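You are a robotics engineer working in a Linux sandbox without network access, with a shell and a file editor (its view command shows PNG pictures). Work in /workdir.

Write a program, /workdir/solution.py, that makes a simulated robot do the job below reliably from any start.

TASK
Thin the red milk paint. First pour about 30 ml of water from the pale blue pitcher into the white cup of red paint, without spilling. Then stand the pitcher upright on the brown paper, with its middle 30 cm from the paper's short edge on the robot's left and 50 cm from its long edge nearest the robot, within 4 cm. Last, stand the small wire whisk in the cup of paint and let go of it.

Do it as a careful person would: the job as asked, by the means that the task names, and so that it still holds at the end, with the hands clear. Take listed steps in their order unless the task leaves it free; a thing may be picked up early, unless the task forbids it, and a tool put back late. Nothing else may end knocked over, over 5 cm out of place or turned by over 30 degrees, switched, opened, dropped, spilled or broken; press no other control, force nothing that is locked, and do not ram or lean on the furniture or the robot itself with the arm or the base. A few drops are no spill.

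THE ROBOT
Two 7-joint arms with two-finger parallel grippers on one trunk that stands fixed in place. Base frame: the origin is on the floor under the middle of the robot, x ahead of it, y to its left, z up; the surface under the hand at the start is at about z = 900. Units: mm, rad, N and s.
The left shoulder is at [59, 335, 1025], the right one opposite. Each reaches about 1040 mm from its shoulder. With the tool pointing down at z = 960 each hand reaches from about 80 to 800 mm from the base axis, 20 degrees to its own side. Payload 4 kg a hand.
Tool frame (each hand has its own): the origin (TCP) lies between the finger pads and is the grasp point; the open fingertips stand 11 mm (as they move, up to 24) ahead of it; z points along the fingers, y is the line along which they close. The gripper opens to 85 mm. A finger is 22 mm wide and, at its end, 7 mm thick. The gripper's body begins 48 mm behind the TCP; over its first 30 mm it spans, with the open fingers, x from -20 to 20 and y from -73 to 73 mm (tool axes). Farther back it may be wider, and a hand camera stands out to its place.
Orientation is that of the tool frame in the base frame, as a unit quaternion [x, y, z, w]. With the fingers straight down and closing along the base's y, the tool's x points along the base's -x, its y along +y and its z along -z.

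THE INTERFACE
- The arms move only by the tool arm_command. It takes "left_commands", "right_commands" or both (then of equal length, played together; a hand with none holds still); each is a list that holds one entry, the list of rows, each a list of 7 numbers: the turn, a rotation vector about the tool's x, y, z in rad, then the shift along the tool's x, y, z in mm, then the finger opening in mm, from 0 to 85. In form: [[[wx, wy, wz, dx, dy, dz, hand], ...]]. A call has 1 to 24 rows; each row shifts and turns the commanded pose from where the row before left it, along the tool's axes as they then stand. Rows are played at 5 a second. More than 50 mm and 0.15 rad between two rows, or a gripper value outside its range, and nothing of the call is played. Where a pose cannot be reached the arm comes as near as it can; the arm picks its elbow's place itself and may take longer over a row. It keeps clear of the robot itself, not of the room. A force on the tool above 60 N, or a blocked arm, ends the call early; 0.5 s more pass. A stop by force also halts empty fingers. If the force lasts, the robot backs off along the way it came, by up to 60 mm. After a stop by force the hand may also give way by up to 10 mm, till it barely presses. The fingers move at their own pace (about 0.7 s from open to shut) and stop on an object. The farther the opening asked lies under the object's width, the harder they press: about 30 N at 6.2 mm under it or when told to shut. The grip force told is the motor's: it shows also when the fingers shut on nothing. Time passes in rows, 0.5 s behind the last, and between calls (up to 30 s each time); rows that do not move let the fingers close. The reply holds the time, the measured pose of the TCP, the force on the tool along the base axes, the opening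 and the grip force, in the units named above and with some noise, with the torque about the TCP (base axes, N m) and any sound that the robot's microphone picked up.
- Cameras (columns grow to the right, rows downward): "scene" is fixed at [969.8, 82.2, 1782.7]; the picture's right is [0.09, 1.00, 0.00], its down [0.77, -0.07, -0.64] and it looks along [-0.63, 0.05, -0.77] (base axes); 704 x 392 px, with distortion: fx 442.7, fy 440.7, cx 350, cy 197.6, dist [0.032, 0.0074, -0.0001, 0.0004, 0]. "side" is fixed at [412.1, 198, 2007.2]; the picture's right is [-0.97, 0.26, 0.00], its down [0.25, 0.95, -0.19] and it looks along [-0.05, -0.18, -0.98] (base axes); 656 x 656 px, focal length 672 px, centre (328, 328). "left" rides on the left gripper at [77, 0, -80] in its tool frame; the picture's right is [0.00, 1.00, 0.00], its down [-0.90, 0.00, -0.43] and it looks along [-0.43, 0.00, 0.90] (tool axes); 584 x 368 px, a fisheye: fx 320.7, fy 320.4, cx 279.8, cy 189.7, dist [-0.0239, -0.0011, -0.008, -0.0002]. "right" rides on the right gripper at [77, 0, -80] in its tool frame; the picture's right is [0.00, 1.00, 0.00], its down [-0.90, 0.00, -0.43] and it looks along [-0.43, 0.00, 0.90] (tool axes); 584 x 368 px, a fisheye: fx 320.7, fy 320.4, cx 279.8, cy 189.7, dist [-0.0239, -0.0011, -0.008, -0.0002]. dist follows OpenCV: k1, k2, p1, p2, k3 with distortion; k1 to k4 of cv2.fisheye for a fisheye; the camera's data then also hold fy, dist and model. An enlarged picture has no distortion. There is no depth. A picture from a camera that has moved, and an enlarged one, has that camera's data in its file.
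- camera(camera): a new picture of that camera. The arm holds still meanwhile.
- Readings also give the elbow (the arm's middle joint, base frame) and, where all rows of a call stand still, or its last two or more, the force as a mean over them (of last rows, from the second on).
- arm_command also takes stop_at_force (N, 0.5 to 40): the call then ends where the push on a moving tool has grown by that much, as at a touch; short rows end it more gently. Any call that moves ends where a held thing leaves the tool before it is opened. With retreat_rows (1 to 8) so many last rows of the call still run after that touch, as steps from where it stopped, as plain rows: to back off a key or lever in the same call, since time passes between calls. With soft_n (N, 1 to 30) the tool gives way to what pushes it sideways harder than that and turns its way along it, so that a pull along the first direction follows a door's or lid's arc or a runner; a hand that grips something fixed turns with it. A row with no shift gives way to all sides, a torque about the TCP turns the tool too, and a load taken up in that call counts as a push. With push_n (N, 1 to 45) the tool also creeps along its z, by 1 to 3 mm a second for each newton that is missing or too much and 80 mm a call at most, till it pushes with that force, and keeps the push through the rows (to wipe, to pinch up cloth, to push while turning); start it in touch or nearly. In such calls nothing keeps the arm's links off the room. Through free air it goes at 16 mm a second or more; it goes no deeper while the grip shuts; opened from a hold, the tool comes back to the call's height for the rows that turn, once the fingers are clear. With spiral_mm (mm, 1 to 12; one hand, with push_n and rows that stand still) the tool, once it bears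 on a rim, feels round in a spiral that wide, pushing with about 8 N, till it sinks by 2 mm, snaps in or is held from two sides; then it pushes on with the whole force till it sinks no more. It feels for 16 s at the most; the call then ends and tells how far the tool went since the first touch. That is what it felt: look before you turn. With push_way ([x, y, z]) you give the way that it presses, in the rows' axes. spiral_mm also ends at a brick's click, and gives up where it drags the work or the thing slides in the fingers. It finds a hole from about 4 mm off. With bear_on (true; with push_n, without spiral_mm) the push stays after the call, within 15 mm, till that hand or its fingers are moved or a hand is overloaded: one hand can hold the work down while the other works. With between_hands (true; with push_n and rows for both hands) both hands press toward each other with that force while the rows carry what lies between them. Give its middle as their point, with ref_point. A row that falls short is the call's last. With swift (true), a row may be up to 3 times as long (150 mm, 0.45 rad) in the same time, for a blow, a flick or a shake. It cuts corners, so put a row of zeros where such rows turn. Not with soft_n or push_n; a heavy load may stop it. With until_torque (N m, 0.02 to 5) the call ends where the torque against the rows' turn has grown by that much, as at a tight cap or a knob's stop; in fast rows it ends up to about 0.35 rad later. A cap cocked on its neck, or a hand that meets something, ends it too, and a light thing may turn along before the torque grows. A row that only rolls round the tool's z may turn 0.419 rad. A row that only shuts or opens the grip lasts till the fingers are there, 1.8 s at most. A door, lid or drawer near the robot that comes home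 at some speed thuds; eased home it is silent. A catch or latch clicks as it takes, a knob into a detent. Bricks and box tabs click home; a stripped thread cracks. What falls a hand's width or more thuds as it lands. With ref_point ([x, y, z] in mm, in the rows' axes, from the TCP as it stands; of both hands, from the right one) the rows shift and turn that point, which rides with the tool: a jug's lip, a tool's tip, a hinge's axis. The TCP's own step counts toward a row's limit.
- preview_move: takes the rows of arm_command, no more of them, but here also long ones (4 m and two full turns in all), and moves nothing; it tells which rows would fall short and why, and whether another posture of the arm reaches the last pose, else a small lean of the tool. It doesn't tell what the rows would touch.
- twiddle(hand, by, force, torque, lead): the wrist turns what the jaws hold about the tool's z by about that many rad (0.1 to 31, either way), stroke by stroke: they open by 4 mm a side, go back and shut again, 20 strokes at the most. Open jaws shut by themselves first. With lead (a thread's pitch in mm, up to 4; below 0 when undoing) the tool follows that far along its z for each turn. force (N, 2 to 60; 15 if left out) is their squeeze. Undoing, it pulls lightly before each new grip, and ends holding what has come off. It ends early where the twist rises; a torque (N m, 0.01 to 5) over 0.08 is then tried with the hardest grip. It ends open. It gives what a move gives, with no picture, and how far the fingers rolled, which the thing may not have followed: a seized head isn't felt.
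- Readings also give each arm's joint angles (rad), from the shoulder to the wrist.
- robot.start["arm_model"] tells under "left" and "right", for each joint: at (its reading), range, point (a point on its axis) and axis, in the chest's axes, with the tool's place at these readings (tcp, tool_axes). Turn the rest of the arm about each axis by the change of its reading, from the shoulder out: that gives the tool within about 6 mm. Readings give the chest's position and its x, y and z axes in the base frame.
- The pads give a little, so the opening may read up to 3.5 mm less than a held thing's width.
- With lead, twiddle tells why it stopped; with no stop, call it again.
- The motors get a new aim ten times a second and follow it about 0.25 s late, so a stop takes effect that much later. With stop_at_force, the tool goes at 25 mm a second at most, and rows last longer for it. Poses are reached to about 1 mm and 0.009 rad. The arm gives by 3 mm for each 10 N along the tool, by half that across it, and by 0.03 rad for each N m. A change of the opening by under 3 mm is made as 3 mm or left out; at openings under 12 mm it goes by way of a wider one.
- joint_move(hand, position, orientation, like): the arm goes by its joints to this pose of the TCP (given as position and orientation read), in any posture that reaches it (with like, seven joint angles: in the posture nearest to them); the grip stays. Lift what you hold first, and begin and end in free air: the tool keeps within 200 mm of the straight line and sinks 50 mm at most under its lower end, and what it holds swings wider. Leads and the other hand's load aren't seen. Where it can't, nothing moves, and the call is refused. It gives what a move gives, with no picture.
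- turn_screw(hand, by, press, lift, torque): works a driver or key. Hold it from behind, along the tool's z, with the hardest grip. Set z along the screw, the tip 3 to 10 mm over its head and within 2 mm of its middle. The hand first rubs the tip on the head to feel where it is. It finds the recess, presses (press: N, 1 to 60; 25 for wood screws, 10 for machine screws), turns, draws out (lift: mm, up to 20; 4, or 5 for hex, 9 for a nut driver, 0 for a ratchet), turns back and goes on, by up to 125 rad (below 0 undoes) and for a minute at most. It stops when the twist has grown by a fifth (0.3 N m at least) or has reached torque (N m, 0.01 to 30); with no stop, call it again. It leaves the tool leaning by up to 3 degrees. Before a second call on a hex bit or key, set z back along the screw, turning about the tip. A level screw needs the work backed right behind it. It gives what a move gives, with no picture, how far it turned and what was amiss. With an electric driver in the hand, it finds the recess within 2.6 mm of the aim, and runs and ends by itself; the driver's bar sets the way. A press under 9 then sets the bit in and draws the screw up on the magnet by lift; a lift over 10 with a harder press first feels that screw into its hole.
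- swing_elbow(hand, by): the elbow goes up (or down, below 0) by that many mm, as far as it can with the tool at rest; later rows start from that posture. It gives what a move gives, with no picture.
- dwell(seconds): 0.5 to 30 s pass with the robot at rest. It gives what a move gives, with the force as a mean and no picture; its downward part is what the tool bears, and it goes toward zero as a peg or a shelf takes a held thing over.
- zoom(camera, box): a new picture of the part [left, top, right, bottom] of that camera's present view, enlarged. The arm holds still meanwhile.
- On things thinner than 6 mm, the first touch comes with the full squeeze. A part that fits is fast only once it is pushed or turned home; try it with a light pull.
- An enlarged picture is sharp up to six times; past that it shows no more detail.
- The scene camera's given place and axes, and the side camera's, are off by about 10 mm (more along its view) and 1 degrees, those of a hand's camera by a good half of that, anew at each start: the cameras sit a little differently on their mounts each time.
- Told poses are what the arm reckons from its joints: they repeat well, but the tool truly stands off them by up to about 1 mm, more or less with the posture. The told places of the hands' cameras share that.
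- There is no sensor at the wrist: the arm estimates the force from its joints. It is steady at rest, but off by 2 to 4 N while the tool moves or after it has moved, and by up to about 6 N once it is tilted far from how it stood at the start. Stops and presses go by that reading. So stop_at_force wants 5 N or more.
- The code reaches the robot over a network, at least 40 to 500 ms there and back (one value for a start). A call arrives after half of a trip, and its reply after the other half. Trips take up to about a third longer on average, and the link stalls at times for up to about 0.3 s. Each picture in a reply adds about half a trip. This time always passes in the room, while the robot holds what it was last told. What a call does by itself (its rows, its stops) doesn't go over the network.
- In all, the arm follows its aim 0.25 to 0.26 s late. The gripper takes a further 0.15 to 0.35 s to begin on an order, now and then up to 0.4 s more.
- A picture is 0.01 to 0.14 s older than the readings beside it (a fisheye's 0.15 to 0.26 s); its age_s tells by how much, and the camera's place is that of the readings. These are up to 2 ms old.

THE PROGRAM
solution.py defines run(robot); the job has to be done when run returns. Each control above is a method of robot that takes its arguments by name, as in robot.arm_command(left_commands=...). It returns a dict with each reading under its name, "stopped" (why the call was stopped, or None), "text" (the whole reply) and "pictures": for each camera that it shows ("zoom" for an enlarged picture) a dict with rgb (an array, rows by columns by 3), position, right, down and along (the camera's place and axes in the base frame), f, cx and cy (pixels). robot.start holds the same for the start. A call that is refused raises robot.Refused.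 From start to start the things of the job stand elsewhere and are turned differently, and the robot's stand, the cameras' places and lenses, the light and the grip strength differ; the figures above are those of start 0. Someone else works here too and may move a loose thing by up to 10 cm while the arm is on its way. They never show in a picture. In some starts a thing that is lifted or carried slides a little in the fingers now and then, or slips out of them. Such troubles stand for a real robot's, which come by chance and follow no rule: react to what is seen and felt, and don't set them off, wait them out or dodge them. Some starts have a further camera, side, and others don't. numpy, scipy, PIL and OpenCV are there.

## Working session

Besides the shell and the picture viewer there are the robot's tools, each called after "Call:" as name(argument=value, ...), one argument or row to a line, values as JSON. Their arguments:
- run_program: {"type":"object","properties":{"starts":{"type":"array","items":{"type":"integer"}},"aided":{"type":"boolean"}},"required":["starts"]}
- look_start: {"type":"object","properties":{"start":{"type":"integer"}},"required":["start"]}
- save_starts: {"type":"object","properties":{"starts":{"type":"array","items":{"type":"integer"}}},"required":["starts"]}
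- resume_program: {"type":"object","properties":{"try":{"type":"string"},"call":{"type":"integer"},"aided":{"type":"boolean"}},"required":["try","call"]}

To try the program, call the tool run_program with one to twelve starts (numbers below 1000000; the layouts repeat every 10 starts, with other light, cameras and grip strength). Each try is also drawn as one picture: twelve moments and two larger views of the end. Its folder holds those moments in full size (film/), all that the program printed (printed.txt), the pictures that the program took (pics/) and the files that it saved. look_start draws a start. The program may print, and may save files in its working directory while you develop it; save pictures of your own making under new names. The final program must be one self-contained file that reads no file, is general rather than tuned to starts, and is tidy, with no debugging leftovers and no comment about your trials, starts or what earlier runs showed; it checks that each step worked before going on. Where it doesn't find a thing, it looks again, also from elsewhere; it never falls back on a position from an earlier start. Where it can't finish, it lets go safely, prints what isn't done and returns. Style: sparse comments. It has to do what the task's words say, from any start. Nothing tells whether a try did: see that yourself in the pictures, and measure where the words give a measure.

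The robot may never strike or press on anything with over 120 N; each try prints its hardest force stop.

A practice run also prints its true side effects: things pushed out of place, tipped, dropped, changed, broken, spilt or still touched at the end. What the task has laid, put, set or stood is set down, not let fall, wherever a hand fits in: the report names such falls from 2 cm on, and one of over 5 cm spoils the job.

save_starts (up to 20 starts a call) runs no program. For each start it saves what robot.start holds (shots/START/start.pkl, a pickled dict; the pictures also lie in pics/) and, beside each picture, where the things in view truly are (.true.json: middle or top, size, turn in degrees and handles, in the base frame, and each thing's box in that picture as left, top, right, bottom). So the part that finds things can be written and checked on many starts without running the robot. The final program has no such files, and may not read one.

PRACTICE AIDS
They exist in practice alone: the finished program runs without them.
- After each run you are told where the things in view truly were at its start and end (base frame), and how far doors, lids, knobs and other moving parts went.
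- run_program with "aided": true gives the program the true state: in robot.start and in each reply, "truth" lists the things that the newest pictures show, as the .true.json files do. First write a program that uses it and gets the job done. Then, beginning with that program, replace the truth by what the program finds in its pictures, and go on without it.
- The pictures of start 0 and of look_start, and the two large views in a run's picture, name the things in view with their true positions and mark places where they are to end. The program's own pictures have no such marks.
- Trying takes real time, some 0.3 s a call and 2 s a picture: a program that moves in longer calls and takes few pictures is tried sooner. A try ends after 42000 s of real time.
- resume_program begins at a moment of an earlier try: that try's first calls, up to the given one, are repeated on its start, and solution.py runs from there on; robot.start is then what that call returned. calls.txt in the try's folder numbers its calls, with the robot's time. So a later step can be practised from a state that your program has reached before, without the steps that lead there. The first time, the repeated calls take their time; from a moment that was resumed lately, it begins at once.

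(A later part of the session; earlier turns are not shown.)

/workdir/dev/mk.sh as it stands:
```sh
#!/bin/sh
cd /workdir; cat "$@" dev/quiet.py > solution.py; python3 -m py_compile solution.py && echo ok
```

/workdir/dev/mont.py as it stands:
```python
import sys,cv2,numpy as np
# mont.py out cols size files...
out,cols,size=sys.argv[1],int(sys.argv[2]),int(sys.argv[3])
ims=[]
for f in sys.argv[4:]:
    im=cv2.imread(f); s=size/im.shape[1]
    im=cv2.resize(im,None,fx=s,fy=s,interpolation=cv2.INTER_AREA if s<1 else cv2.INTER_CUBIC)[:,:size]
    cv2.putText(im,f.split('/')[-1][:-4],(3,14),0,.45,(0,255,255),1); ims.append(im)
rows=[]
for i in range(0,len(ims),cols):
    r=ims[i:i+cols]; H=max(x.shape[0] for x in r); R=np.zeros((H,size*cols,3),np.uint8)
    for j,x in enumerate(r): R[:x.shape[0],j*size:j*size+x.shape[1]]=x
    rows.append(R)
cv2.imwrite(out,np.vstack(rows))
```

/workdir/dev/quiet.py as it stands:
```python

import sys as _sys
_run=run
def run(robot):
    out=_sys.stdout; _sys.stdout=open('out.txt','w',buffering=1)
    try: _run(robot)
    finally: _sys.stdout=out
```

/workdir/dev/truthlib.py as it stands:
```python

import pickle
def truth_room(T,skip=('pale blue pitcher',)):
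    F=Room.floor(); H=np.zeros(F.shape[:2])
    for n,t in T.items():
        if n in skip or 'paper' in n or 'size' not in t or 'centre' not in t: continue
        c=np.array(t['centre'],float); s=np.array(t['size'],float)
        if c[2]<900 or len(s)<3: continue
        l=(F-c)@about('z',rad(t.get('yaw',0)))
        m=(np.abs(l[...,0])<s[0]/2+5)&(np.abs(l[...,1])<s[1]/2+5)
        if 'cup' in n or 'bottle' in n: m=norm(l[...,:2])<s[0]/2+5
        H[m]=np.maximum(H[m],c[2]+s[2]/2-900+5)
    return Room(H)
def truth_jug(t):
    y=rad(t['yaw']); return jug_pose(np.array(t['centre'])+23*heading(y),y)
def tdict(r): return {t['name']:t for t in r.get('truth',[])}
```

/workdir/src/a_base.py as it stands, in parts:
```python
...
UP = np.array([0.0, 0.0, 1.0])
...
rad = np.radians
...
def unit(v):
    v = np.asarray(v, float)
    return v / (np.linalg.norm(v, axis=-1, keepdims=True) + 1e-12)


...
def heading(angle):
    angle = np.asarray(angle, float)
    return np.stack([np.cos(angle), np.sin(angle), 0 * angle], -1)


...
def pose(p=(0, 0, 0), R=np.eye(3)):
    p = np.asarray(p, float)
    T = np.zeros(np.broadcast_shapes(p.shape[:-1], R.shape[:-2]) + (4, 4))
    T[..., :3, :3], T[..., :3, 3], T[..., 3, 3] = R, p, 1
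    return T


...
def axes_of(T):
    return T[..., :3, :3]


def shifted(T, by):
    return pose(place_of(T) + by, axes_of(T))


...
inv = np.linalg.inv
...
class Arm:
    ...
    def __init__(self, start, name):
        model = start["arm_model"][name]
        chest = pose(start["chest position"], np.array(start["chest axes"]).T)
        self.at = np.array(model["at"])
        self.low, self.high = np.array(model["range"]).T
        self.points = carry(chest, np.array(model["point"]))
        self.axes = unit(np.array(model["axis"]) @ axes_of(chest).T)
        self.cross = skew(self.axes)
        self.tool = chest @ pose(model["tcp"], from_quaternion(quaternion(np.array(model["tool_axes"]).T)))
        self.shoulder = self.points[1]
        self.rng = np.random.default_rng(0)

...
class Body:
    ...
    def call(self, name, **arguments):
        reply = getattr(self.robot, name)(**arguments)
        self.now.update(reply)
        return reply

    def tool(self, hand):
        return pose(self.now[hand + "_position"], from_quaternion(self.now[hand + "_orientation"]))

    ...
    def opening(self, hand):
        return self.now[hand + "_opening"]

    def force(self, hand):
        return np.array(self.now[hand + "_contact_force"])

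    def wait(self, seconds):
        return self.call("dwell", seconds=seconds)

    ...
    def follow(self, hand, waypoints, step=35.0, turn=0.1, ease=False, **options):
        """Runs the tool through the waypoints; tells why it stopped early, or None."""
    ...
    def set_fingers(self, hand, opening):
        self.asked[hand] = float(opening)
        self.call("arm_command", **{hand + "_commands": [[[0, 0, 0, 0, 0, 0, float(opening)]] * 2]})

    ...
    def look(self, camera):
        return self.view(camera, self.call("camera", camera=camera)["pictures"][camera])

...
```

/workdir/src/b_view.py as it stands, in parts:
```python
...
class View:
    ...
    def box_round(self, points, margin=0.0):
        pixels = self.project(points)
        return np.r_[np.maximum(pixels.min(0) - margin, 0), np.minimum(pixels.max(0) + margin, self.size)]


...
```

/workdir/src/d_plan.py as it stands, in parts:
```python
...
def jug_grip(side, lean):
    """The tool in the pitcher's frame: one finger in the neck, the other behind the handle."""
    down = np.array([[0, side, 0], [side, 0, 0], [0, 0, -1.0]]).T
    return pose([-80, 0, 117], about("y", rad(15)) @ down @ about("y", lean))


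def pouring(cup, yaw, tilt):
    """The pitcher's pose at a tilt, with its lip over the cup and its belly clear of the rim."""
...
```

Call:
run_program(
  starts=[4],
  aided=true,
)

```text
start 4: the program ran to its end; ended at 93 s after 69 calls; force stops 0; side effects: spilled 394 ml or g; spilled 88 ml, which were soaked up; paint cup was pushed out of place; pitcher is still touched; something was spilt; picture: runs/014_start4/film.png
truly, at the start (base frame, mm): pale blue pitcher middle [568.0, 288.0, 978.0], turned 160.0 degrees; paint cup middle [498.0, -144.0, 938.0], turned 154.0 degrees; papered table top top [540.0, -300.0, 900.0], turned -90.0 degrees; mini whisk middle [316.0, 1.0, 912.0], turned -6.0 degrees; white mixing cup middle [280.0, 595.0, 938.0], turned -90.0 degrees; bottle cap middle [326.0, 323.0, 1030.0], turned -28.0 degrees; kitchen scale tare button middle [238.0, 729.0, 919.0], slid to -0.0 (shut 0.0, open 2.0); powder spoon middle [475.0, 700.0, 909.0], turned -87.0 degrees; kitchen scale middle [320.0, 790.0, 909.0], turned -86.0 degrees; bonding agent bottle middle [326.0, 323.0, 967.0], turned -28.0 degrees; two-inch paint brush middle [405.0, 57.0, 907.0], turned 4.0 degrees; yellow mixing cup middle [580.0, 600.0, 938.0], turned -90.0 degrees; kraft paper sheet middle [534.0, -316.0, 900.0], its own corners [[172.0, 411.0, 900.0], [165.0, -1039.0, 900.0], [887.0, -1044.0, 900.0], [888.0, 435.0, 900.0]], 100% lying open; half-painted board middle [504.0, -425.0, 910.0], turned -21.0 degrees; used measuring scoop middle [356.0, 231.0, 918.0], turned -90.0 degrees; mixer switch middle [424.0, 922.0, 933.0], slid to 0.0 (shut 0.0, open 12.0)
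truly, at the end (base frame, mm): pale blue pitcher middle [659.0, -210.0, 1058.0], turned 152.0 degrees; paint cup middle [665.0, -304.0, 938.0], turned 91.0 degrees; papered table top top [540.0, -300.0, 900.0], turned -90.0 degrees; mini whisk middle [316.0, 1.0, 912.0], turned -6.0 degrees; half-painted board middle [532.0, -385.0, 910.0], turned -21.0 degrees; kraft paper sheet middle [534.0, -316.0, 900.0], its own corners [[171.0, 411.0, 900.0], [165.0, -1039.0, 900.0], [887.0, -1043.0, 900.0], [887.0, 436.0, 900.0]], 100% lying open; wax lump middle [341.0, -699.0, 906.0], turned -84.0 degrees; two-inch paint brush middle [405.0, 57.0, 907.0], turned 4.0 degrees
truly, parts that move: kitchen scale tare button slides from 0 (shut) to 2 (open) mm: -0 at the start, -0 to -0 on the way, -0 at the end; mixer switch slides from 0 (shut) to 12 (open) mm: 0 at the start, 0 to 0 on the way, 0 at the end
```

```bash
cd /workdir && cat runs/014_start4/out.txt | cut -c1-220; ls runs/014_start4/pics | head -50
```

```text
grip 2 ease 1.0 yaw 159.99999999997937
None
{'name': 'pale blue pitcher', 'centre': [568.0, 288.0, 978.0], 'size': [182.0, 134.0, 156.0], 'yaw': 160.0, 'tilt': 0, 'foot_top_z': [900.0, 1056.0], 'handles': [[646.0, 259.0, 1000.0]]} [546.38706972 295.8664633  900.  
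None [-2.2  0.8  2.5]
opening 62.0
None 60.0 {'name': 'pale blue pitcher', 'centre': [570.0, 283.0, 1008.0], 'size': [182.0, 134.0, 156.0], 'yaw': 155.0, 'tilt': 7, 'foot_top_z': [918.0, 1098.0], 'handles': [[645.0, 250.0, 1035.0]]}
observer 13 298 40 3 90.0 360.0
1 before 20.3 60.0 7 [570.0, 283.0, 1009.0] [[ 569.  289. 1016.]]
None
None
2 50 30.9 59.2 52 [627.0, -200.0, 1061.0] [[ 621. -190. 1065.]]
3 50 33.8 59.2 52 [627.0, -200.0, 1062.0] [[ 621. -189. 1065.]]
None
4 58 35.9 59.2 60 [617.0, -196.0, 1064.0] [[ 611. -185. 1066.]]
5 58 38.8 59.2 60 [617.0, -196.0, 1064.0] [[ 611. -185. 1066.]]
None
6 62 40.3 59.2 64 [613.0, -195.0, 1066.0] [[ 607. -184. 1067.]]
7 62 43.2 59.2 64 [613.0, -196.0, 1065.0] [[ 607. -185. 1066.]]
None
8 64 44.6 59.2 66 [613.0, -193.0, 1068.0] [[ 607. -183. 1071.]]
9 64 47.4 59.2 66 [612.0, -194.0, 1069.0] [[ 607. -183. 1069.]]
None
10 66 49.4 59.2 68 [612.0, -193.0, 1069.0] [[ 605. -181. 1069.]]
11 66 52.2 59.2 68 [611.0, -194.0, 1069.0] [[ 605. -182. 1070.]]
None
12 68 53.5 59.2 70 [609.0, -193.0, 1072.0] [[ 603. -182. 1071.]]
13 68 56.4 59.2 70 [609.0, -193.0, 1072.0] [[ 603. -182. 1072.]]
None
14 70 57.6 59.2 72 [607.0, -192.0, 1072.0] [[ 600. -181. 1071.]]
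15 70 60.5 59.2 72 [607.0, -192.0, 1072.0] [[ 600. -181. 1071.]]
None
16 72 61.7 59.2 74 [604.0, -192.0, 1075.0] [[ 598. -180. 1074.]]
17 72 64.5 59.2 74 [604.0, -192.0, 1075.0] [[ 598. -181. 1074.]]
None
18 74 65.9 59.2 76 [603.0, -191.0, 1075.0] [[ 597. -180. 1075.]]
19 74 68.8 59.2 76 [604.0, -191.0, 1077.0] [[ 597. -180. 1074.]]
None
20 76 70.0 59.2 78 [600.0, -190.0, 1078.0] [[ 594. -179. 1076.]]
21 76 73.0 59.2 78 [600.0, -190.0, 1078.0] [[ 594. -179. 1076.]]
None
22 78 74.2 59.2 80 [598.0, -189.0, 1082.0] [[ 591. -178. 1080.]]
23 78 77.1 59.2 80 [598.0, -189.0, 1082.0] [[ 591. -178. 1080.]]
None
24 80 78.3 59.2 82 [595.0, -188.0, 1084.0] [[ 588. -177. 1082.]]
25 80 81.2 59.2 82 [595.0, -188.0, 1085.0] [[ 588. -177. 1083.]]
None
26 82 82.4 59.2 84 [593.0, -187.0, 1087.0] [[ 587. -176. 1085.]]
27 82 85.3 59.2 84 [593.0, -187.0, 1088.0] [[ 587. -176. 1085.]]
28 after 89.4 59.2 33 [660.0, -209.0, 1061.0] [[ 656. -199. 1068.]]
29 after 93.2 59.2 33 [659.0, -210.0, 1058.0] [[ 656. -199. 1065.]]
000_left.json
000_left.png
000_right.json
000_right.png
000_scene.json
000_scene.png
000_side.json
000_side.png
001_side.json
001_side.png
005_left.json
005_left.png
011_left.json
011_left.png
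014_right.json
014_right.png
015_zoom.json
015_zoom.png
019_zoom.json
019_zoom.png
022_zoom.json
022_zoom.png
024_zoom.json
024_zoom.png
026_zoom.json
026_zoom.png
029_zoom.json
029_zoom.png
031_zoom.json
031_zoom.png
034_zoom.json
034_zoom.png
036_zoom.json
036_zoom.png
038_zoom.json
038_zoom.png
041_zoom.json
041_zoom.png
043_zoom.json
043_zoom.png
045_zoom.json
045_zoom.png
048_zoom.json
048_zoom.png
050_zoom.json
050_zoom.png
052_zoom.json
052_zoom.png
055_zoom.json
055_zoom.png
```

View /workdir/runs/014_start4/film.png

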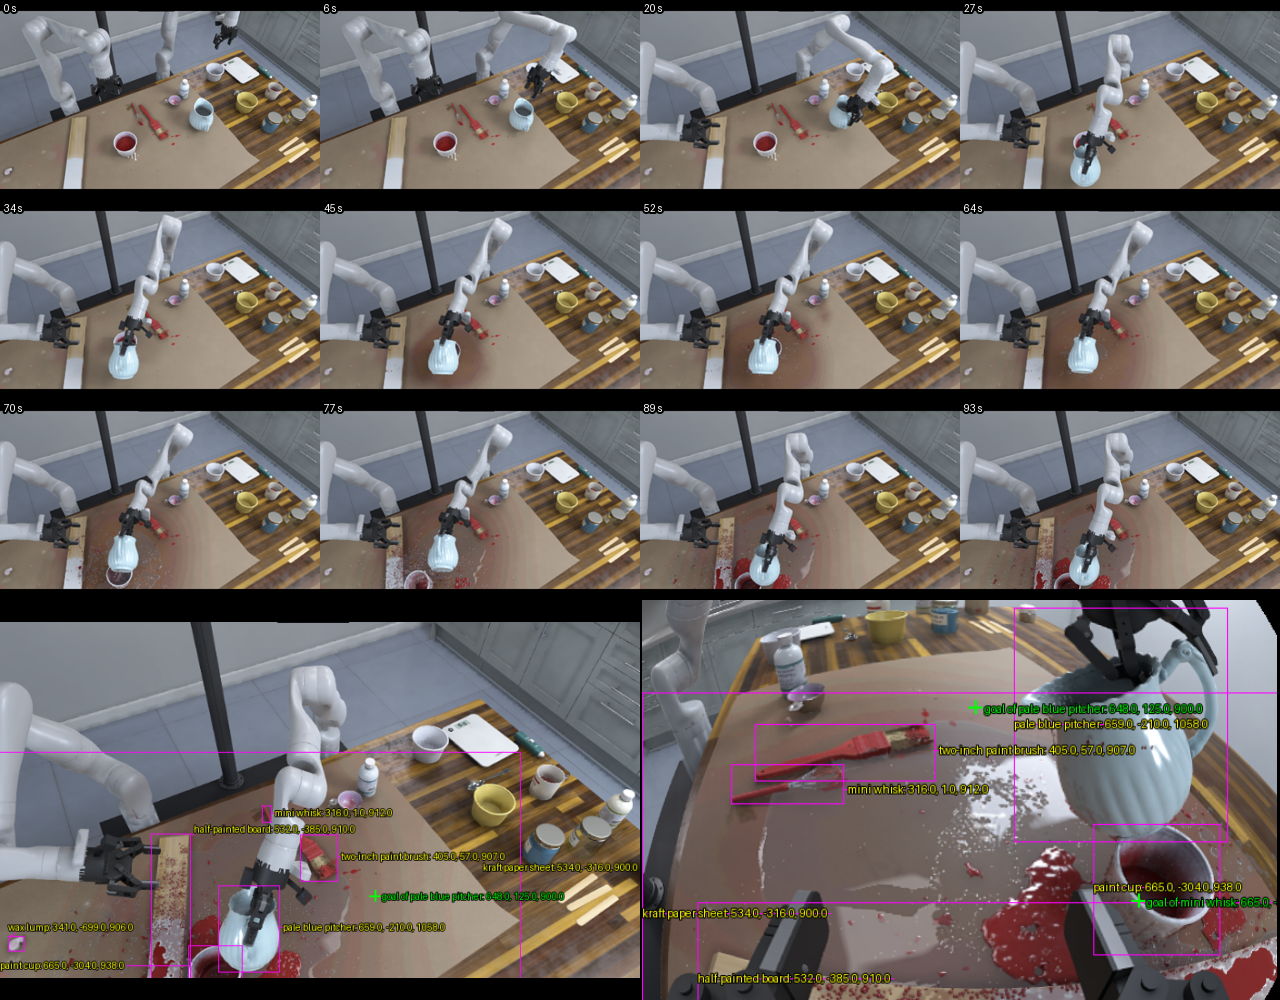

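```bash
cd /workdir && python3 dev/mont.py dev/m.png 4 320 $(ls runs/014_start4/pics/*zoom.png | head -12) && python3 - <<'EOF'
import pickle
L=pickle.load(open('/workdir/runs/014_start4/pour.pkl','rb'))
for l in L: print(l[0],l[1],l[5].get('paint cup',{}).get('centre'),l[5].get('paint cup',{}).get('tilt'))
EOF
```

```text
before 20.3 [498.0, -144.0, 938.0] 0
50 30.9 [498.0, -144.0, 938.0] 0
50 33.8 [498.0, -144.0, 938.0] 0
58 35.9 [498.0, -144.0, 938.0] 0
58 38.8 [498.0, -144.0, 938.0] 0
62 40.3 [499.0, -144.0, 939.0] 2
62 43.2 [546.0, -151.0, 938.0] 0
64 44.6 [553.0, -157.0, 940.0] 3
64 47.4 [526.0, -148.0, 949.0] 15
66 49.4 [547.0, -164.0, 944.0] 8
66 52.2 [543.0, -137.0, 945.0] 10
68 53.5 [553.0, -159.0, 943.0] 7
68 56.4 [562.0, -166.0, 940.0] 3
70 57.6 [547.0, -165.0, 942.0] 6
70 60.5 [564.0, -176.0, 939.0] 0
72 61.7 [567.0, -173.0, 938.0] 0
72 64.5 [574.0, -182.0, 938.0] 0
74 65.9 [610.0, -181.0, 938.0] 0
74 68.8 [612.0, -203.0, 950.0] 17
76 70.0 [635.0, -239.0, 940.0] 1
76 73.0 [664.0, -334.0, 951.0] 20
78 74.2 [703.0, -306.0, 946.0] 11
78 77.1 [625.0, -330.0, 950.0] 19
80 78.3 [665.0, -296.0, 938.0] 0
80 81.2 [663.0, -298.0, 938.0] 0
82 82.4 [662.0, -298.0, 938.0] 0
82 85.3 [662.0, -298.0, 938.0] 0
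after 89.4 [663.0, -300.0, 938.0] 0
after 93.2 [665.0, -304.0, 938.0] 0
```

View /workdir/dev/m.png

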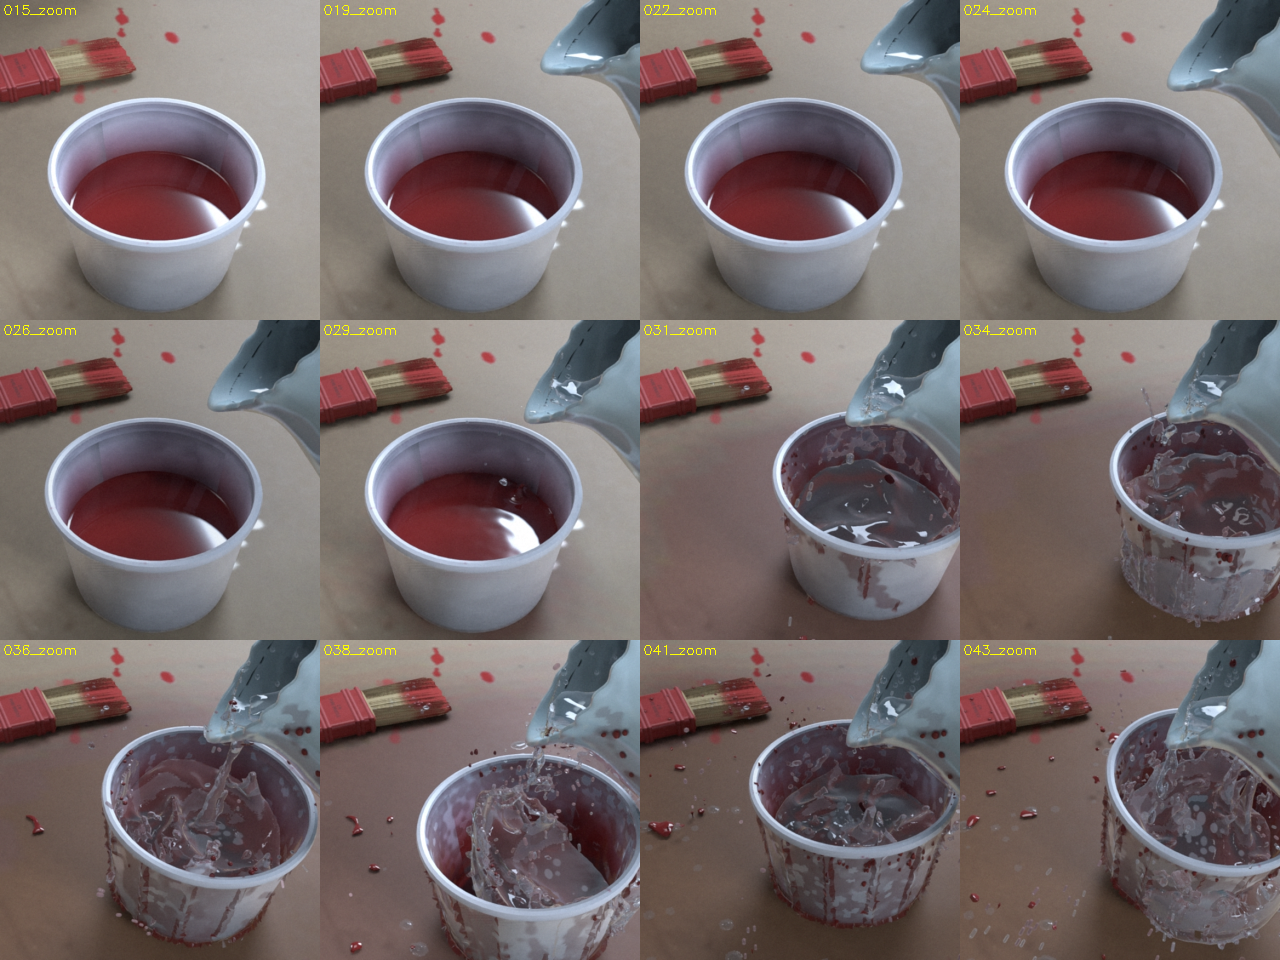

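```bash
cd /workdir && python3 dev/mont.py dev/m.png 2 584 runs/014_start4/pics/{026,029,031,036}_zoom.png; sed -n 20,42p runs/014_start4/calls.txt | cut -c1-200; cat runs/014_start4/printed.txt | head; ls runs/014_start4/film
```

```text
20 38.8 s dwell
21 38.9 s zoom
22 40.3 s arm_command
23 40.5 s zoom
24 43.2 s dwell
25 43.3 s zoom
26 44.6 s arm_command
27 44.7 s zoom
28 47.4 s dwell
29 47.5 s zoom
30 49.4 s arm_command
31 49.5 s zoom
32 52.2 s dwell
33 52.4 s zoom
34 53.5 s arm_command
35 53.6 s zoom
36 56.4 s dwell
37 56.5 s zoom
38 57.6 s arm_command
39 57.8 s zoom
40 60.5 s dwell
41 60.6 s zoom
42 61.7 s arm_command
00_0s.png
01_6s.png
02_20s.png
03_27s.png
04_34s.png
05_45s.png
06_52s.png
07_64s.png
08_70s.png
09_77s.png
10_89s.png
11_93s.png
```

View /workdir/dev/m.png

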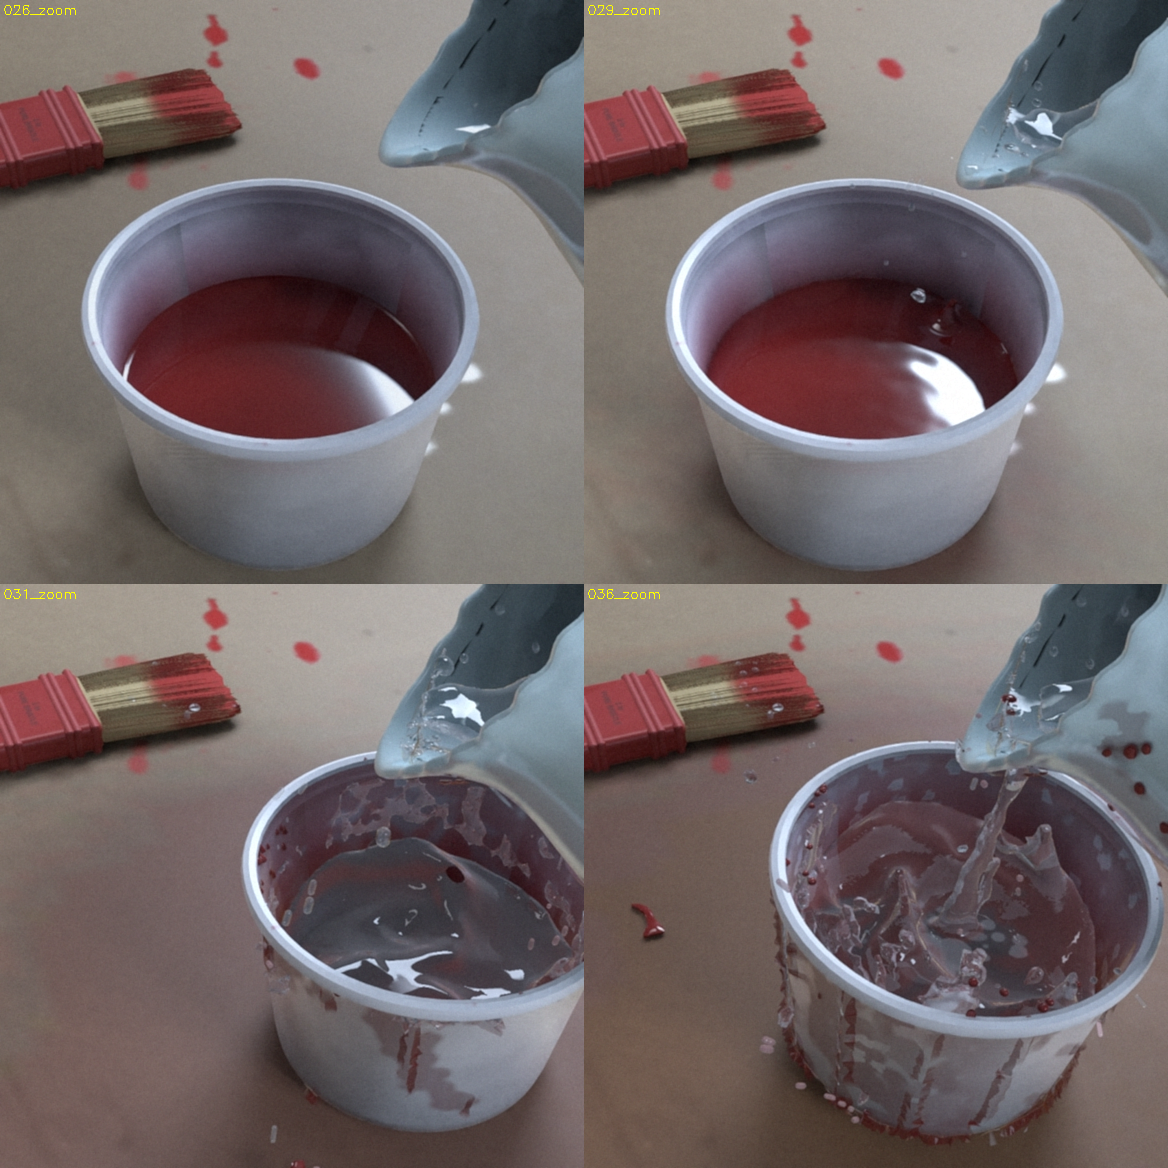

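```bash
cd /workdir && python3 - <<'EOF'
import pickle
s=pickle.load(open('shots/4/start.pkl','rb'))
open('dev/resume.py','w').write('\nBASE='+repr({k:s[k] for k in('arm_model','chest position','chest axes')})+'''
def resumed(robot):
    if 'arm_model' not in robot.start or 'left_position' not in robot.start:
        class R:
            pass
        r=R()
        for k in ('arm_command','camera','zoom','dwell','joint_move','preview_move','swing_elbow','Refused'): setattr(r,k,getattr(robot,k))
        r.start={**BASE,**robot.start,**robot.dwell(seconds=.5)}
        return r
    return robot
''')
L=pickle.load(open('/workdir/runs/014_start4/pour.pkl','rb'))
print(L[0][2].keys())
EOF
grep -n zoom runs/014_start4/calls.txt | head -3; cat runs/014_start4/pics/015_zoom.json; echo; cat runs/014_start4/pics/014_right.json
cat > dev/e10.py <<'EOF'

def run(robot):
    b=Body(resumed(robot)); hand='left'; b.asked[hand]=0; g=jug_grip(-1,rad(-25)); cup=np.array([498,-144,938.]); yaw=rad(160)
    v=b.look('right'); ring=np.r_[cup[:2],975]+85*heading(np.arange(12)*np.pi/6)
    box=v.box_round(np.r_[ring,ring+60*UP,ring-70*UP]); L=[]
    def snap(tag):
        r=b.call('zoom',camera='right',box=[int(x) for x in box]); t=tdict(r).get('pale blue pitcher',{}); c=tdict(r)['paint cup']
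        L.append((tag,b.now['time'],r['pictures']['zoom'],b.tool('right'),b.tool(hand)@inv(g),tdict(r))); print(len(L),tag,b.now['time'],b.opening(hand),t.get('tilt'),t.get('centre'),c['centre'],c['tilt'],b.force(hand))
    at=lambda t: shifted(pouring(cup,yaw,rad(t)),20*heading(yaw)+10*UP)@g
    b.follow(hand,[at(58.)],step=4); snap(58)
    for t in np.arange(58.5,62.1,.5):
        b.follow(hand,[at(t)],turn=.005); snap(t); b.wait(1); snap(t)
        if tdict(b.now)['paint cup']['tilt']>1: break
    b.follow(hand,[at(50.)],turn=.05)
    for i in range(4): snap('back'); b.wait(1)
    pickle.dump(L,open('pour.pkl','wb'))
EOF
dev/mk.sh src/a_base.py src/b_view.py src/d_plan.py dev/truthlib.py dev/resume.py dev/e10.py
```

```text
dict_keys(['position', 'right', 'down', 'along', 'f', 'cx', 'cy', 'age_s', 'rgb'])
12:12 20.6 s zoom
15:15 31.1 s zoom
17:17 34.0 s zoom
{"position": [410.2, -383.0, 1204.5], "right": [0.9484, -0.3161, 0.0245], "down": [-0.2072, -0.6766, -0.7066], "along": [0.24, 0.665, -0.7072], "f": 1130.8, "cx": 283.2, "cy": 340.8, "age_s": 0.171}
{"position": [410.2, -383.1, 1204.5], "right": [0.9483, -0.3164, 0.0246], "down": [-0.2074, -0.6766, -0.7066], "along": [0.2402, 0.6649, -0.7072], "f": 320.7, "cx": 279.8, "cy": 189.7, "fy": 320.4, "dist": [-0.0239, -0.0011, -0.008, -0.0002], "model": "fisheye", "age_s": 0.181}ok
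```

Call:
resume_program(
  try="014_start4",
  call=20,
  aided=true,
)

```text
start 4: the program ran to its end; ended at 70 s after 36 calls; force stops 0; side effects: pitcher tipped; spilled 43 ml or g; spilled 65 ml, which were soaked up; pitcher is still touched; something was spilt; picture: runs/015_start4/film.png
truly, at the start (base frame, mm): pale blue pitcher middle [568.0, 288.0, 978.0], turned 160.0 degrees; paint cup middle [498.0, -144.0, 938.0], turned 154.0 degrees; papered table top top [540.0, -300.0, 900.0], turned -90.0 degrees; mini whisk middle [316.0, 1.0, 912.0], turned -6.0 degrees; white mixing cup middle [280.0, 595.0, 938.0], turned -90.0 degrees; bottle cap middle [326.0, 323.0, 1030.0], turned -28.0 degrees; kitchen scale tare button middle [238.0, 729.0, 919.0], slid to -0.0 (shut 0.0, open 2.0); powder spoon middle [475.0, 700.0, 909.0], turned -87.0 degrees; kitchen scale middle [320.0, 790.0, 909.0], turned -86.0 degrees; bonding agent bottle middle [326.0, 323.0, 967.0], turned -28.0 degrees; two-inch paint brush middle [405.0, 57.0, 907.0], turned 4.0 degrees; yellow mixing cup middle [580.0, 600.0, 938.0], turned -90.0 degrees; kraft paper sheet middle [534.0, -316.0, 900.0], its own corners [[172.0, 411.0, 900.0], [165.0, -1039.0, 900.0], [887.0, -1044.0, 900.0], [888.0, 435.0, 900.0]], 100% lying open; half-painted board middle [504.0, -425.0, 910.0], turned -21.0 degrees; used measuring scoop middle [356.0, 231.0, 918.0], turned -90.0 degrees; mixer switch middle [424.0, 922.0, 933.0], slid to 0.0 (shut 0.0, open 12.0)
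truly, at the end (base frame, mm): pale blue pitcher middle [608.0, -194.0, 1072.0], turned 149.0 degrees; paint cup middle [446.0, -216.0, 955.0], turned -32.0 degrees; papered table top top [540.0, -300.0, 900.0], turned -90.0 degrees; mini whisk middle [316.0, 1.0, 912.0], turned -6.0 degrees; half-painted board middle [504.0, -425.0, 910.0], turned -21.0 degrees; kraft paper sheet middle [534.0, -317.0, 900.0], its own corners [[172.0, 410.0, 900.0], [165.0, -1040.0, 900.0], [887.0, -1045.0, 900.0], [888.0, 434.0, 900.0]], 100% lying open; two-inch paint brush middle [405.0, 57.0, 907.0], turned 4.0 degrees; wax lump middle [339.0, -699.0, 906.0], turned -90.0 degrees
truly, parts that move: kitchen scale tare button slides from 0 (shut) to 2 (open) mm: -0 at the start, -0 to -0 on the way, -0 at the end; mixer switch slides from 0 (shut) to 12 (open) mm: 0 at the start, 0 to 0 on the way, 0 at the end
```

```bash
cd /workdir && cat runs/015_start4/out.txt | cut -c1-220; python3 dev/mont.py dev/m.png 4 320 $(ls runs/015_start4/pics/*zoom.png | tail -12)
```

```text
1 58 40.8 59.2 60 [599.0, -190.0, 1073.0] [498.0, -144.0, 938.0] 0 [ -1.    0.2 -11.3]
2 58.5 41.8 59.2 60 [598.0, -190.0, 1074.0] [498.0, -144.0, 938.0] 0 [ -0.7  -0.1 -11.7]
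3 58.5 43.7 59.2 60 [598.0, -190.0, 1074.0] [498.0, -144.0, 938.0] 0 [ -0.6  -0.1 -11.4]
4 59.0 45.3 59.2 61 [598.0, -189.0, 1074.0] [498.0, -144.0, 938.0] 0 [ -0.3   0.2 -12.6]
5 59.0 47.1 59.2 61 [598.0, -189.0, 1074.0] [498.0, -144.0, 938.0] 0 [ -0.3  -0.1 -12.5]
6 59.5 48.6 59.2 61 [597.0, -189.0, 1073.0] [498.0, -144.0, 938.0] 0 [ -0.6  -0.1 -11.6]
7 59.5 50.4 59.2 61 [597.0, -189.0, 1074.0] [498.0, -144.0, 938.0] 0 [ -0.6  -0.3 -11.7]
8 60.0 51.7 59.2 62 [597.0, -189.0, 1074.0] [498.0, -144.0, 938.0] 0 [ -1.4   1.4 -11.1]
9 60.0 53.5 59.2 62 [597.0, -189.0, 1074.0] [498.0, -144.0, 938.0] 0 [ -1.4   1.2 -11. ]
10 60.5 55.5 59.2 62 [597.0, -188.0, 1075.0] [498.0, -144.0, 938.0] 0 [ -1.1   1.2 -12.2]
11 60.5 57.4 59.2 62 [596.0, -188.0, 1075.0] [498.0, -144.0, 938.0] 0 [ -1.8   1.2 -11.7]
12 61.0 58.8 59.2 62 [595.0, -189.0, 1075.0] [506.0, -147.0, 938.0] 0 [ -1.1   0.3 -12.4]
13 61.0 60.6 59.2 62 [595.0, -189.0, 1075.0] [509.0, -150.0, 948.0] 16 [ -1.2   0.4 -12.6]
14 back 63.0 59.2 52 [608.0, -194.0, 1072.0] [441.0, -233.0, 947.0] 14 [ -1.    0.4 -11.2]
15 back 64.8 59.2 52 [608.0, -194.0, 1072.0] [455.0, -194.0, 954.0] 28 [ -0.1   0.5 -10.8]
16 back 66.7 59.2 52 [608.0, -194.0, 1072.0] [467.0, -174.0, 940.0] 3 [ -0.2   0.6 -11. ]
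17 back 68.5 59.2 52 [608.0, -194.0, 1072.0] [468.0, -166.0, 939.0] 1 [ -0.1   0.7 -11. ]
```

View /workdir/dev/m.png

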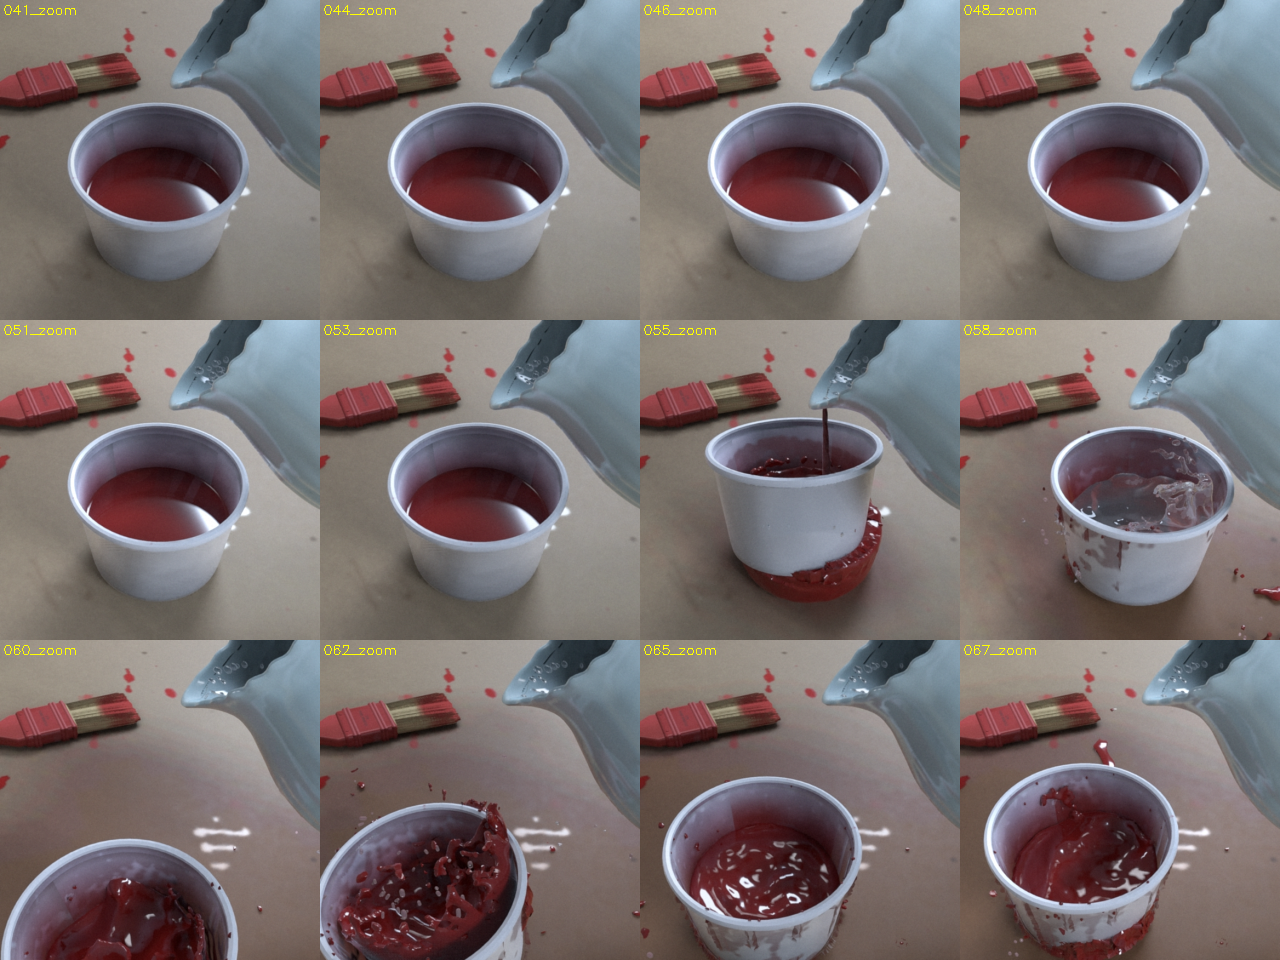

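```bash
cd /workdir && cat > dev/e10.py <<'EOF'

def run(robot):
    b=Body(resumed(robot)); hand='left'; b.asked[hand]=0; g=jug_grip(-1,rad(-25)); cup=np.array([498,-144,938.]); yaw=rad(160)
    v=b.look('right'); ring=np.r_[cup[:2],975]+135*heading(np.arange(12)*np.pi/6)
    box=v.box_round(np.r_[ring,ring+60*UP,ring-70*UP]); L=[]
    def snap(tag):
        r=b.call('zoom',camera='right',box=[int(x) for x in box]); t=tdict(r).get('pale blue pitcher',{}); c=tdict(r)['paint cup']
        print(len(L),tag,b.now['time'],b.opening(hand),t.get('tilt'),t.get('centre'),c['centre'],c['tilt'],b.force(hand))
    at=lambda t: shifted(pouring(cup,yaw,rad(t)),-120*heading(yaw)+10*UP)@g
    b.follow(hand,[at(58.)],step=8); snap(58)
    for t in np.arange(60,63.1,1):
        b.follow(hand,[at(t)],turn=.005); snap(t); b.wait(1); snap(t)
        if tdict(b.now)['paint cup']['tilt']>1: break
    b.follow(hand,[at(50.)],turn=.05)
    for i in range(3): snap('back'); b.wait(1)
EOF
dev/mk.sh src/a_base.py src/b_view.py src/d_plan.py dev/truthlib.py dev/resume.py dev/e10.py
```

```text
ok
```

Call:
resume_program(
  try="014_start4",
  call=20,
  aided=true,
)

```text
start 4: the program ran to its end; ended at 67 s after 26 calls; force stops 0; side effects: pitcher tipped; pitcher is still touched; picture: runs/016_start4/film.png
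truly, at the start (base frame, mm): pale blue pitcher middle [568.0, 288.0, 978.0], turned 160.0 degrees; paint cup middle [498.0, -144.0, 938.0], turned 154.0 degrees; papered table top top [540.0, -300.0, 900.0], turned -90.0 degrees; mini whisk middle [316.0, 1.0, 912.0], turned -6.0 degrees; white mixing cup middle [280.0, 595.0, 938.0], turned -90.0 degrees; bottle cap middle [326.0, 323.0, 1030.0], turned -28.0 degrees; kitchen scale tare button middle [238.0, 729.0, 919.0], slid to -0.0 (shut 0.0, open 2.0); powder spoon middle [475.0, 700.0, 909.0], turned -87.0 degrees; kitchen scale middle [320.0, 790.0, 909.0], turned -86.0 degrees; bonding agent bottle middle [326.0, 323.0, 967.0], turned -28.0 degrees; two-inch paint brush middle [405.0, 57.0, 907.0], turned 4.0 degrees; yellow mixing cup middle [580.0, 600.0, 938.0], turned -90.0 degrees; kraft paper sheet middle [534.0, -316.0, 900.0], its own corners [[172.0, 411.0, 900.0], [165.0, -1039.0, 900.0], [887.0, -1044.0, 900.0], [888.0, 435.0, 900.0]], 100% lying open; half-painted board middle [504.0, -425.0, 910.0], turned -21.0 degrees; used measuring scoop middle [356.0, 231.0, 918.0], turned -90.0 degrees; mixer switch middle [424.0, 922.0, 933.0], slid to 0.0 (shut 0.0, open 12.0)
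truly, at the end (base frame, mm): pale blue pitcher middle [741.0, -241.0, 1066.0], turned 149.0 degrees; paint cup middle [498.0, -144.0, 938.0], turned 154.0 degrees; papered table top top [540.0, -300.0, 900.0], turned -90.0 degrees; mini whisk middle [316.0, 1.0, 912.0], turned -6.0 degrees; half-painted board middle [504.0, -425.0, 910.0], turned -21.0 degrees; kraft paper sheet middle [534.0, -316.0, 900.0], its own corners [[172.0, 411.0, 900.0], [165.0, -1039.0, 900.0], [887.0, -1044.0, 900.0], [888.0, 435.0, 900.0]], 100% lying open; wax lump middle [339.0, -697.0, 906.0], turned -90.0 degrees; two-inch paint brush middle [405.0, 57.0, 907.0], turned 4.0 degrees
truly, parts that move: kitchen scale tare button slides from 0 (shut) to 2 (open) mm: -0 at the start, -0 to -0 on the way, -0 at the end; mixer switch slides from 0 (shut) to 12 (open) mm: 0 at the start, 0 to 0 on the way, 0 at the end
```

```bash
cd /workdir && D=$(ls -d runs/* | tail -1); cat $D/out.txt | cut -c1-220; python3 dev/mont.py dev/m.png 4 320 $(ls $D/pics/*zoom.png | tail -12)
```

```text
0 58 43.6 59.2 60 [732.0, -237.0, 1075.0] [498.0, -144.0, 938.0] 0 [ -1.2   1.2 -10.7]
0 60.0 45.9 59.2 61 [727.0, -237.0, 1075.0] [498.0, -144.0, 938.0] 0 [ -0.7   0.3 -11.7]
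0 60.0 47.8 59.2 61 [727.0, -236.0, 1075.0] [498.0, -144.0, 938.0] 0 [ -0.9  -0.5 -11.4]
0 61.0 49.6 59.2 63 [727.0, -237.0, 1075.0] [498.0, -144.0, 938.0] 0 [ -0.1   0.1 -10.9]
0 61.0 51.4 59.2 63 [727.0, -237.0, 1075.0] [498.0, -144.0, 938.0] 0 [ -0.1   0.1 -10.8]
0 62.0 53.3 59.2 64 [727.0, -236.0, 1076.0] [498.0, -144.0, 938.0] 0 [ -1.1  -0.1 -11.6]
0 62.0 55.1 59.2 64 [727.0, -236.0, 1076.0] [498.0, -144.0, 938.0] 0 [ -0.8   0.3 -11. ]
0 63.0 56.6 59.2 64 [725.0, -236.0, 1077.0] [498.0, -144.0, 938.0] 0 [ -1.7   1.1 -11.1]
0 63.0 58.4 59.2 64 [725.0, -236.0, 1077.0] [498.0, -144.0, 938.0] 0 [ -1.8   1.  -11.1]
0 back 61.0 59.2 52 [741.0, -241.0, 1070.0] [498.0, -144.0, 938.0] 0 [ -1.3   2.  -11. ]
0 back 62.9 59.2 52 [741.0, -241.0, 1069.0] [498.0, -144.0, 938.0] 0 [ -0.8   1.6 -10. ]
0 back 64.7 59.2 52 [741.0, -241.0, 1067.0] [498.0, -144.0, 938.0] 0 [ -1.    1.5 -10. ]
```

View /workdir/dev/m.png

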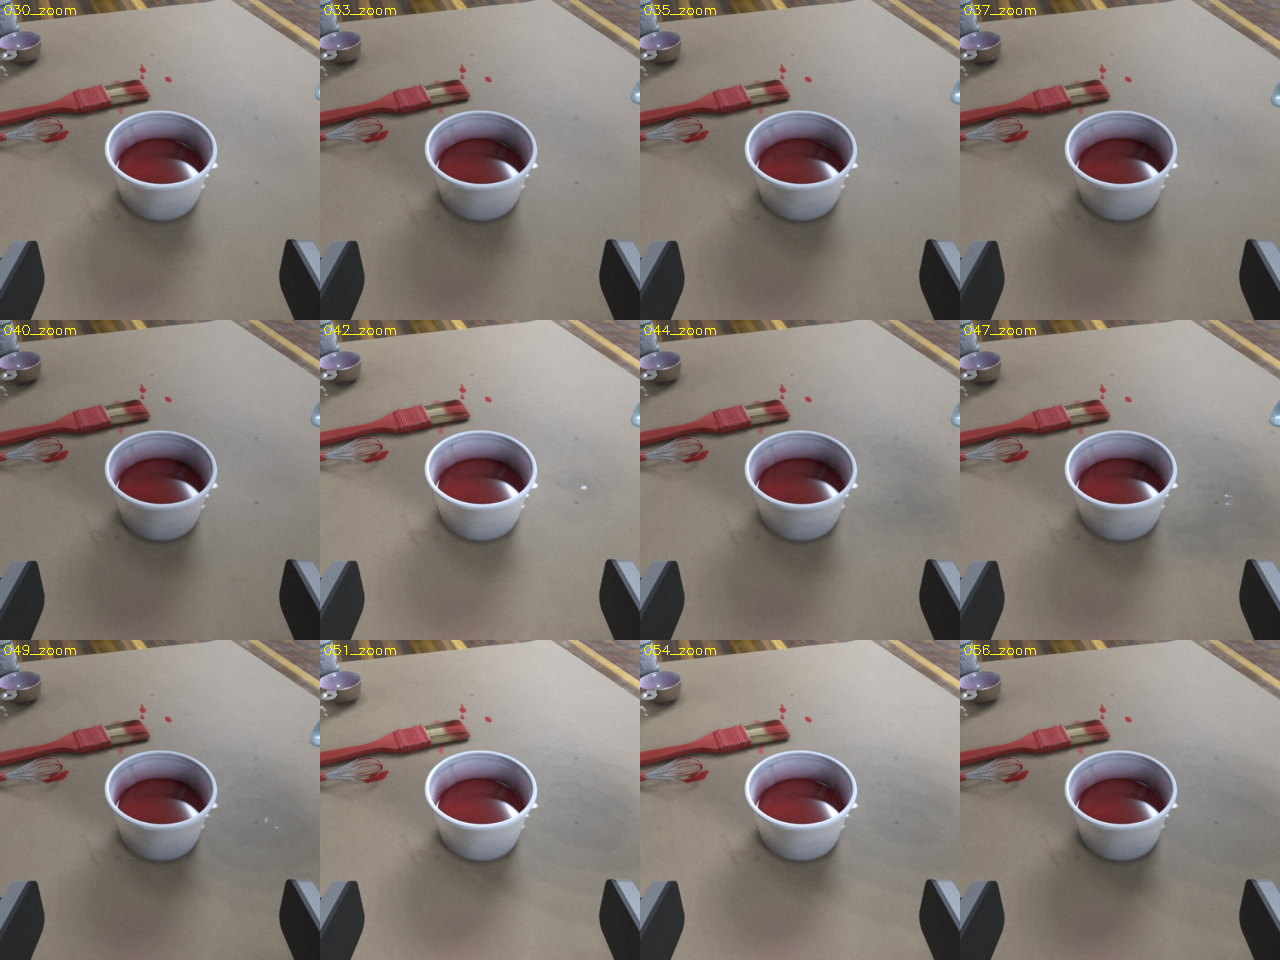

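```bash
cd /workdir && cat > dev/e10.py <<'EOF'

def run(robot):
    b=Body(resumed(robot)); hand='left'; b.asked[hand]=0; g=jug_grip(-1,rad(-25)); cup=np.array([498,-144,938.]); yaw=rad(160)
    def snap(tag,cam='scene'):
        r=b.call('camera',camera=cam); c=tdict(r).get('paint cup',{})
        print(tag,b.now['time'],c.get('centre'),c.get('tilt'),c.get('yaw'),b.force('right'),b.opening('right'))
    b.set_fingers('right',0)
    T=b.tool('right'); d=unit(axes_of(T)[:,2]*[1,1,0])
    near=pose(np.r_[cup[:2],955]-d*95,axes_of(T))
    print(b.follow('right',[near],step=20)); snap('near','right')
    for k in range(1,8):
        b.follow('right',[shifted(near,d*5*k)],step=3); snap(k,'right')
    b.follow('right',[near],step=20)
    for i in range(4): b.wait(1); snap('after','right')
EOF
dev/mk.sh src/a_base.py src/b_view.py src/d_plan.py dev/truthlib.py dev/resume.py dev/e10.py
```

```text
ok
```

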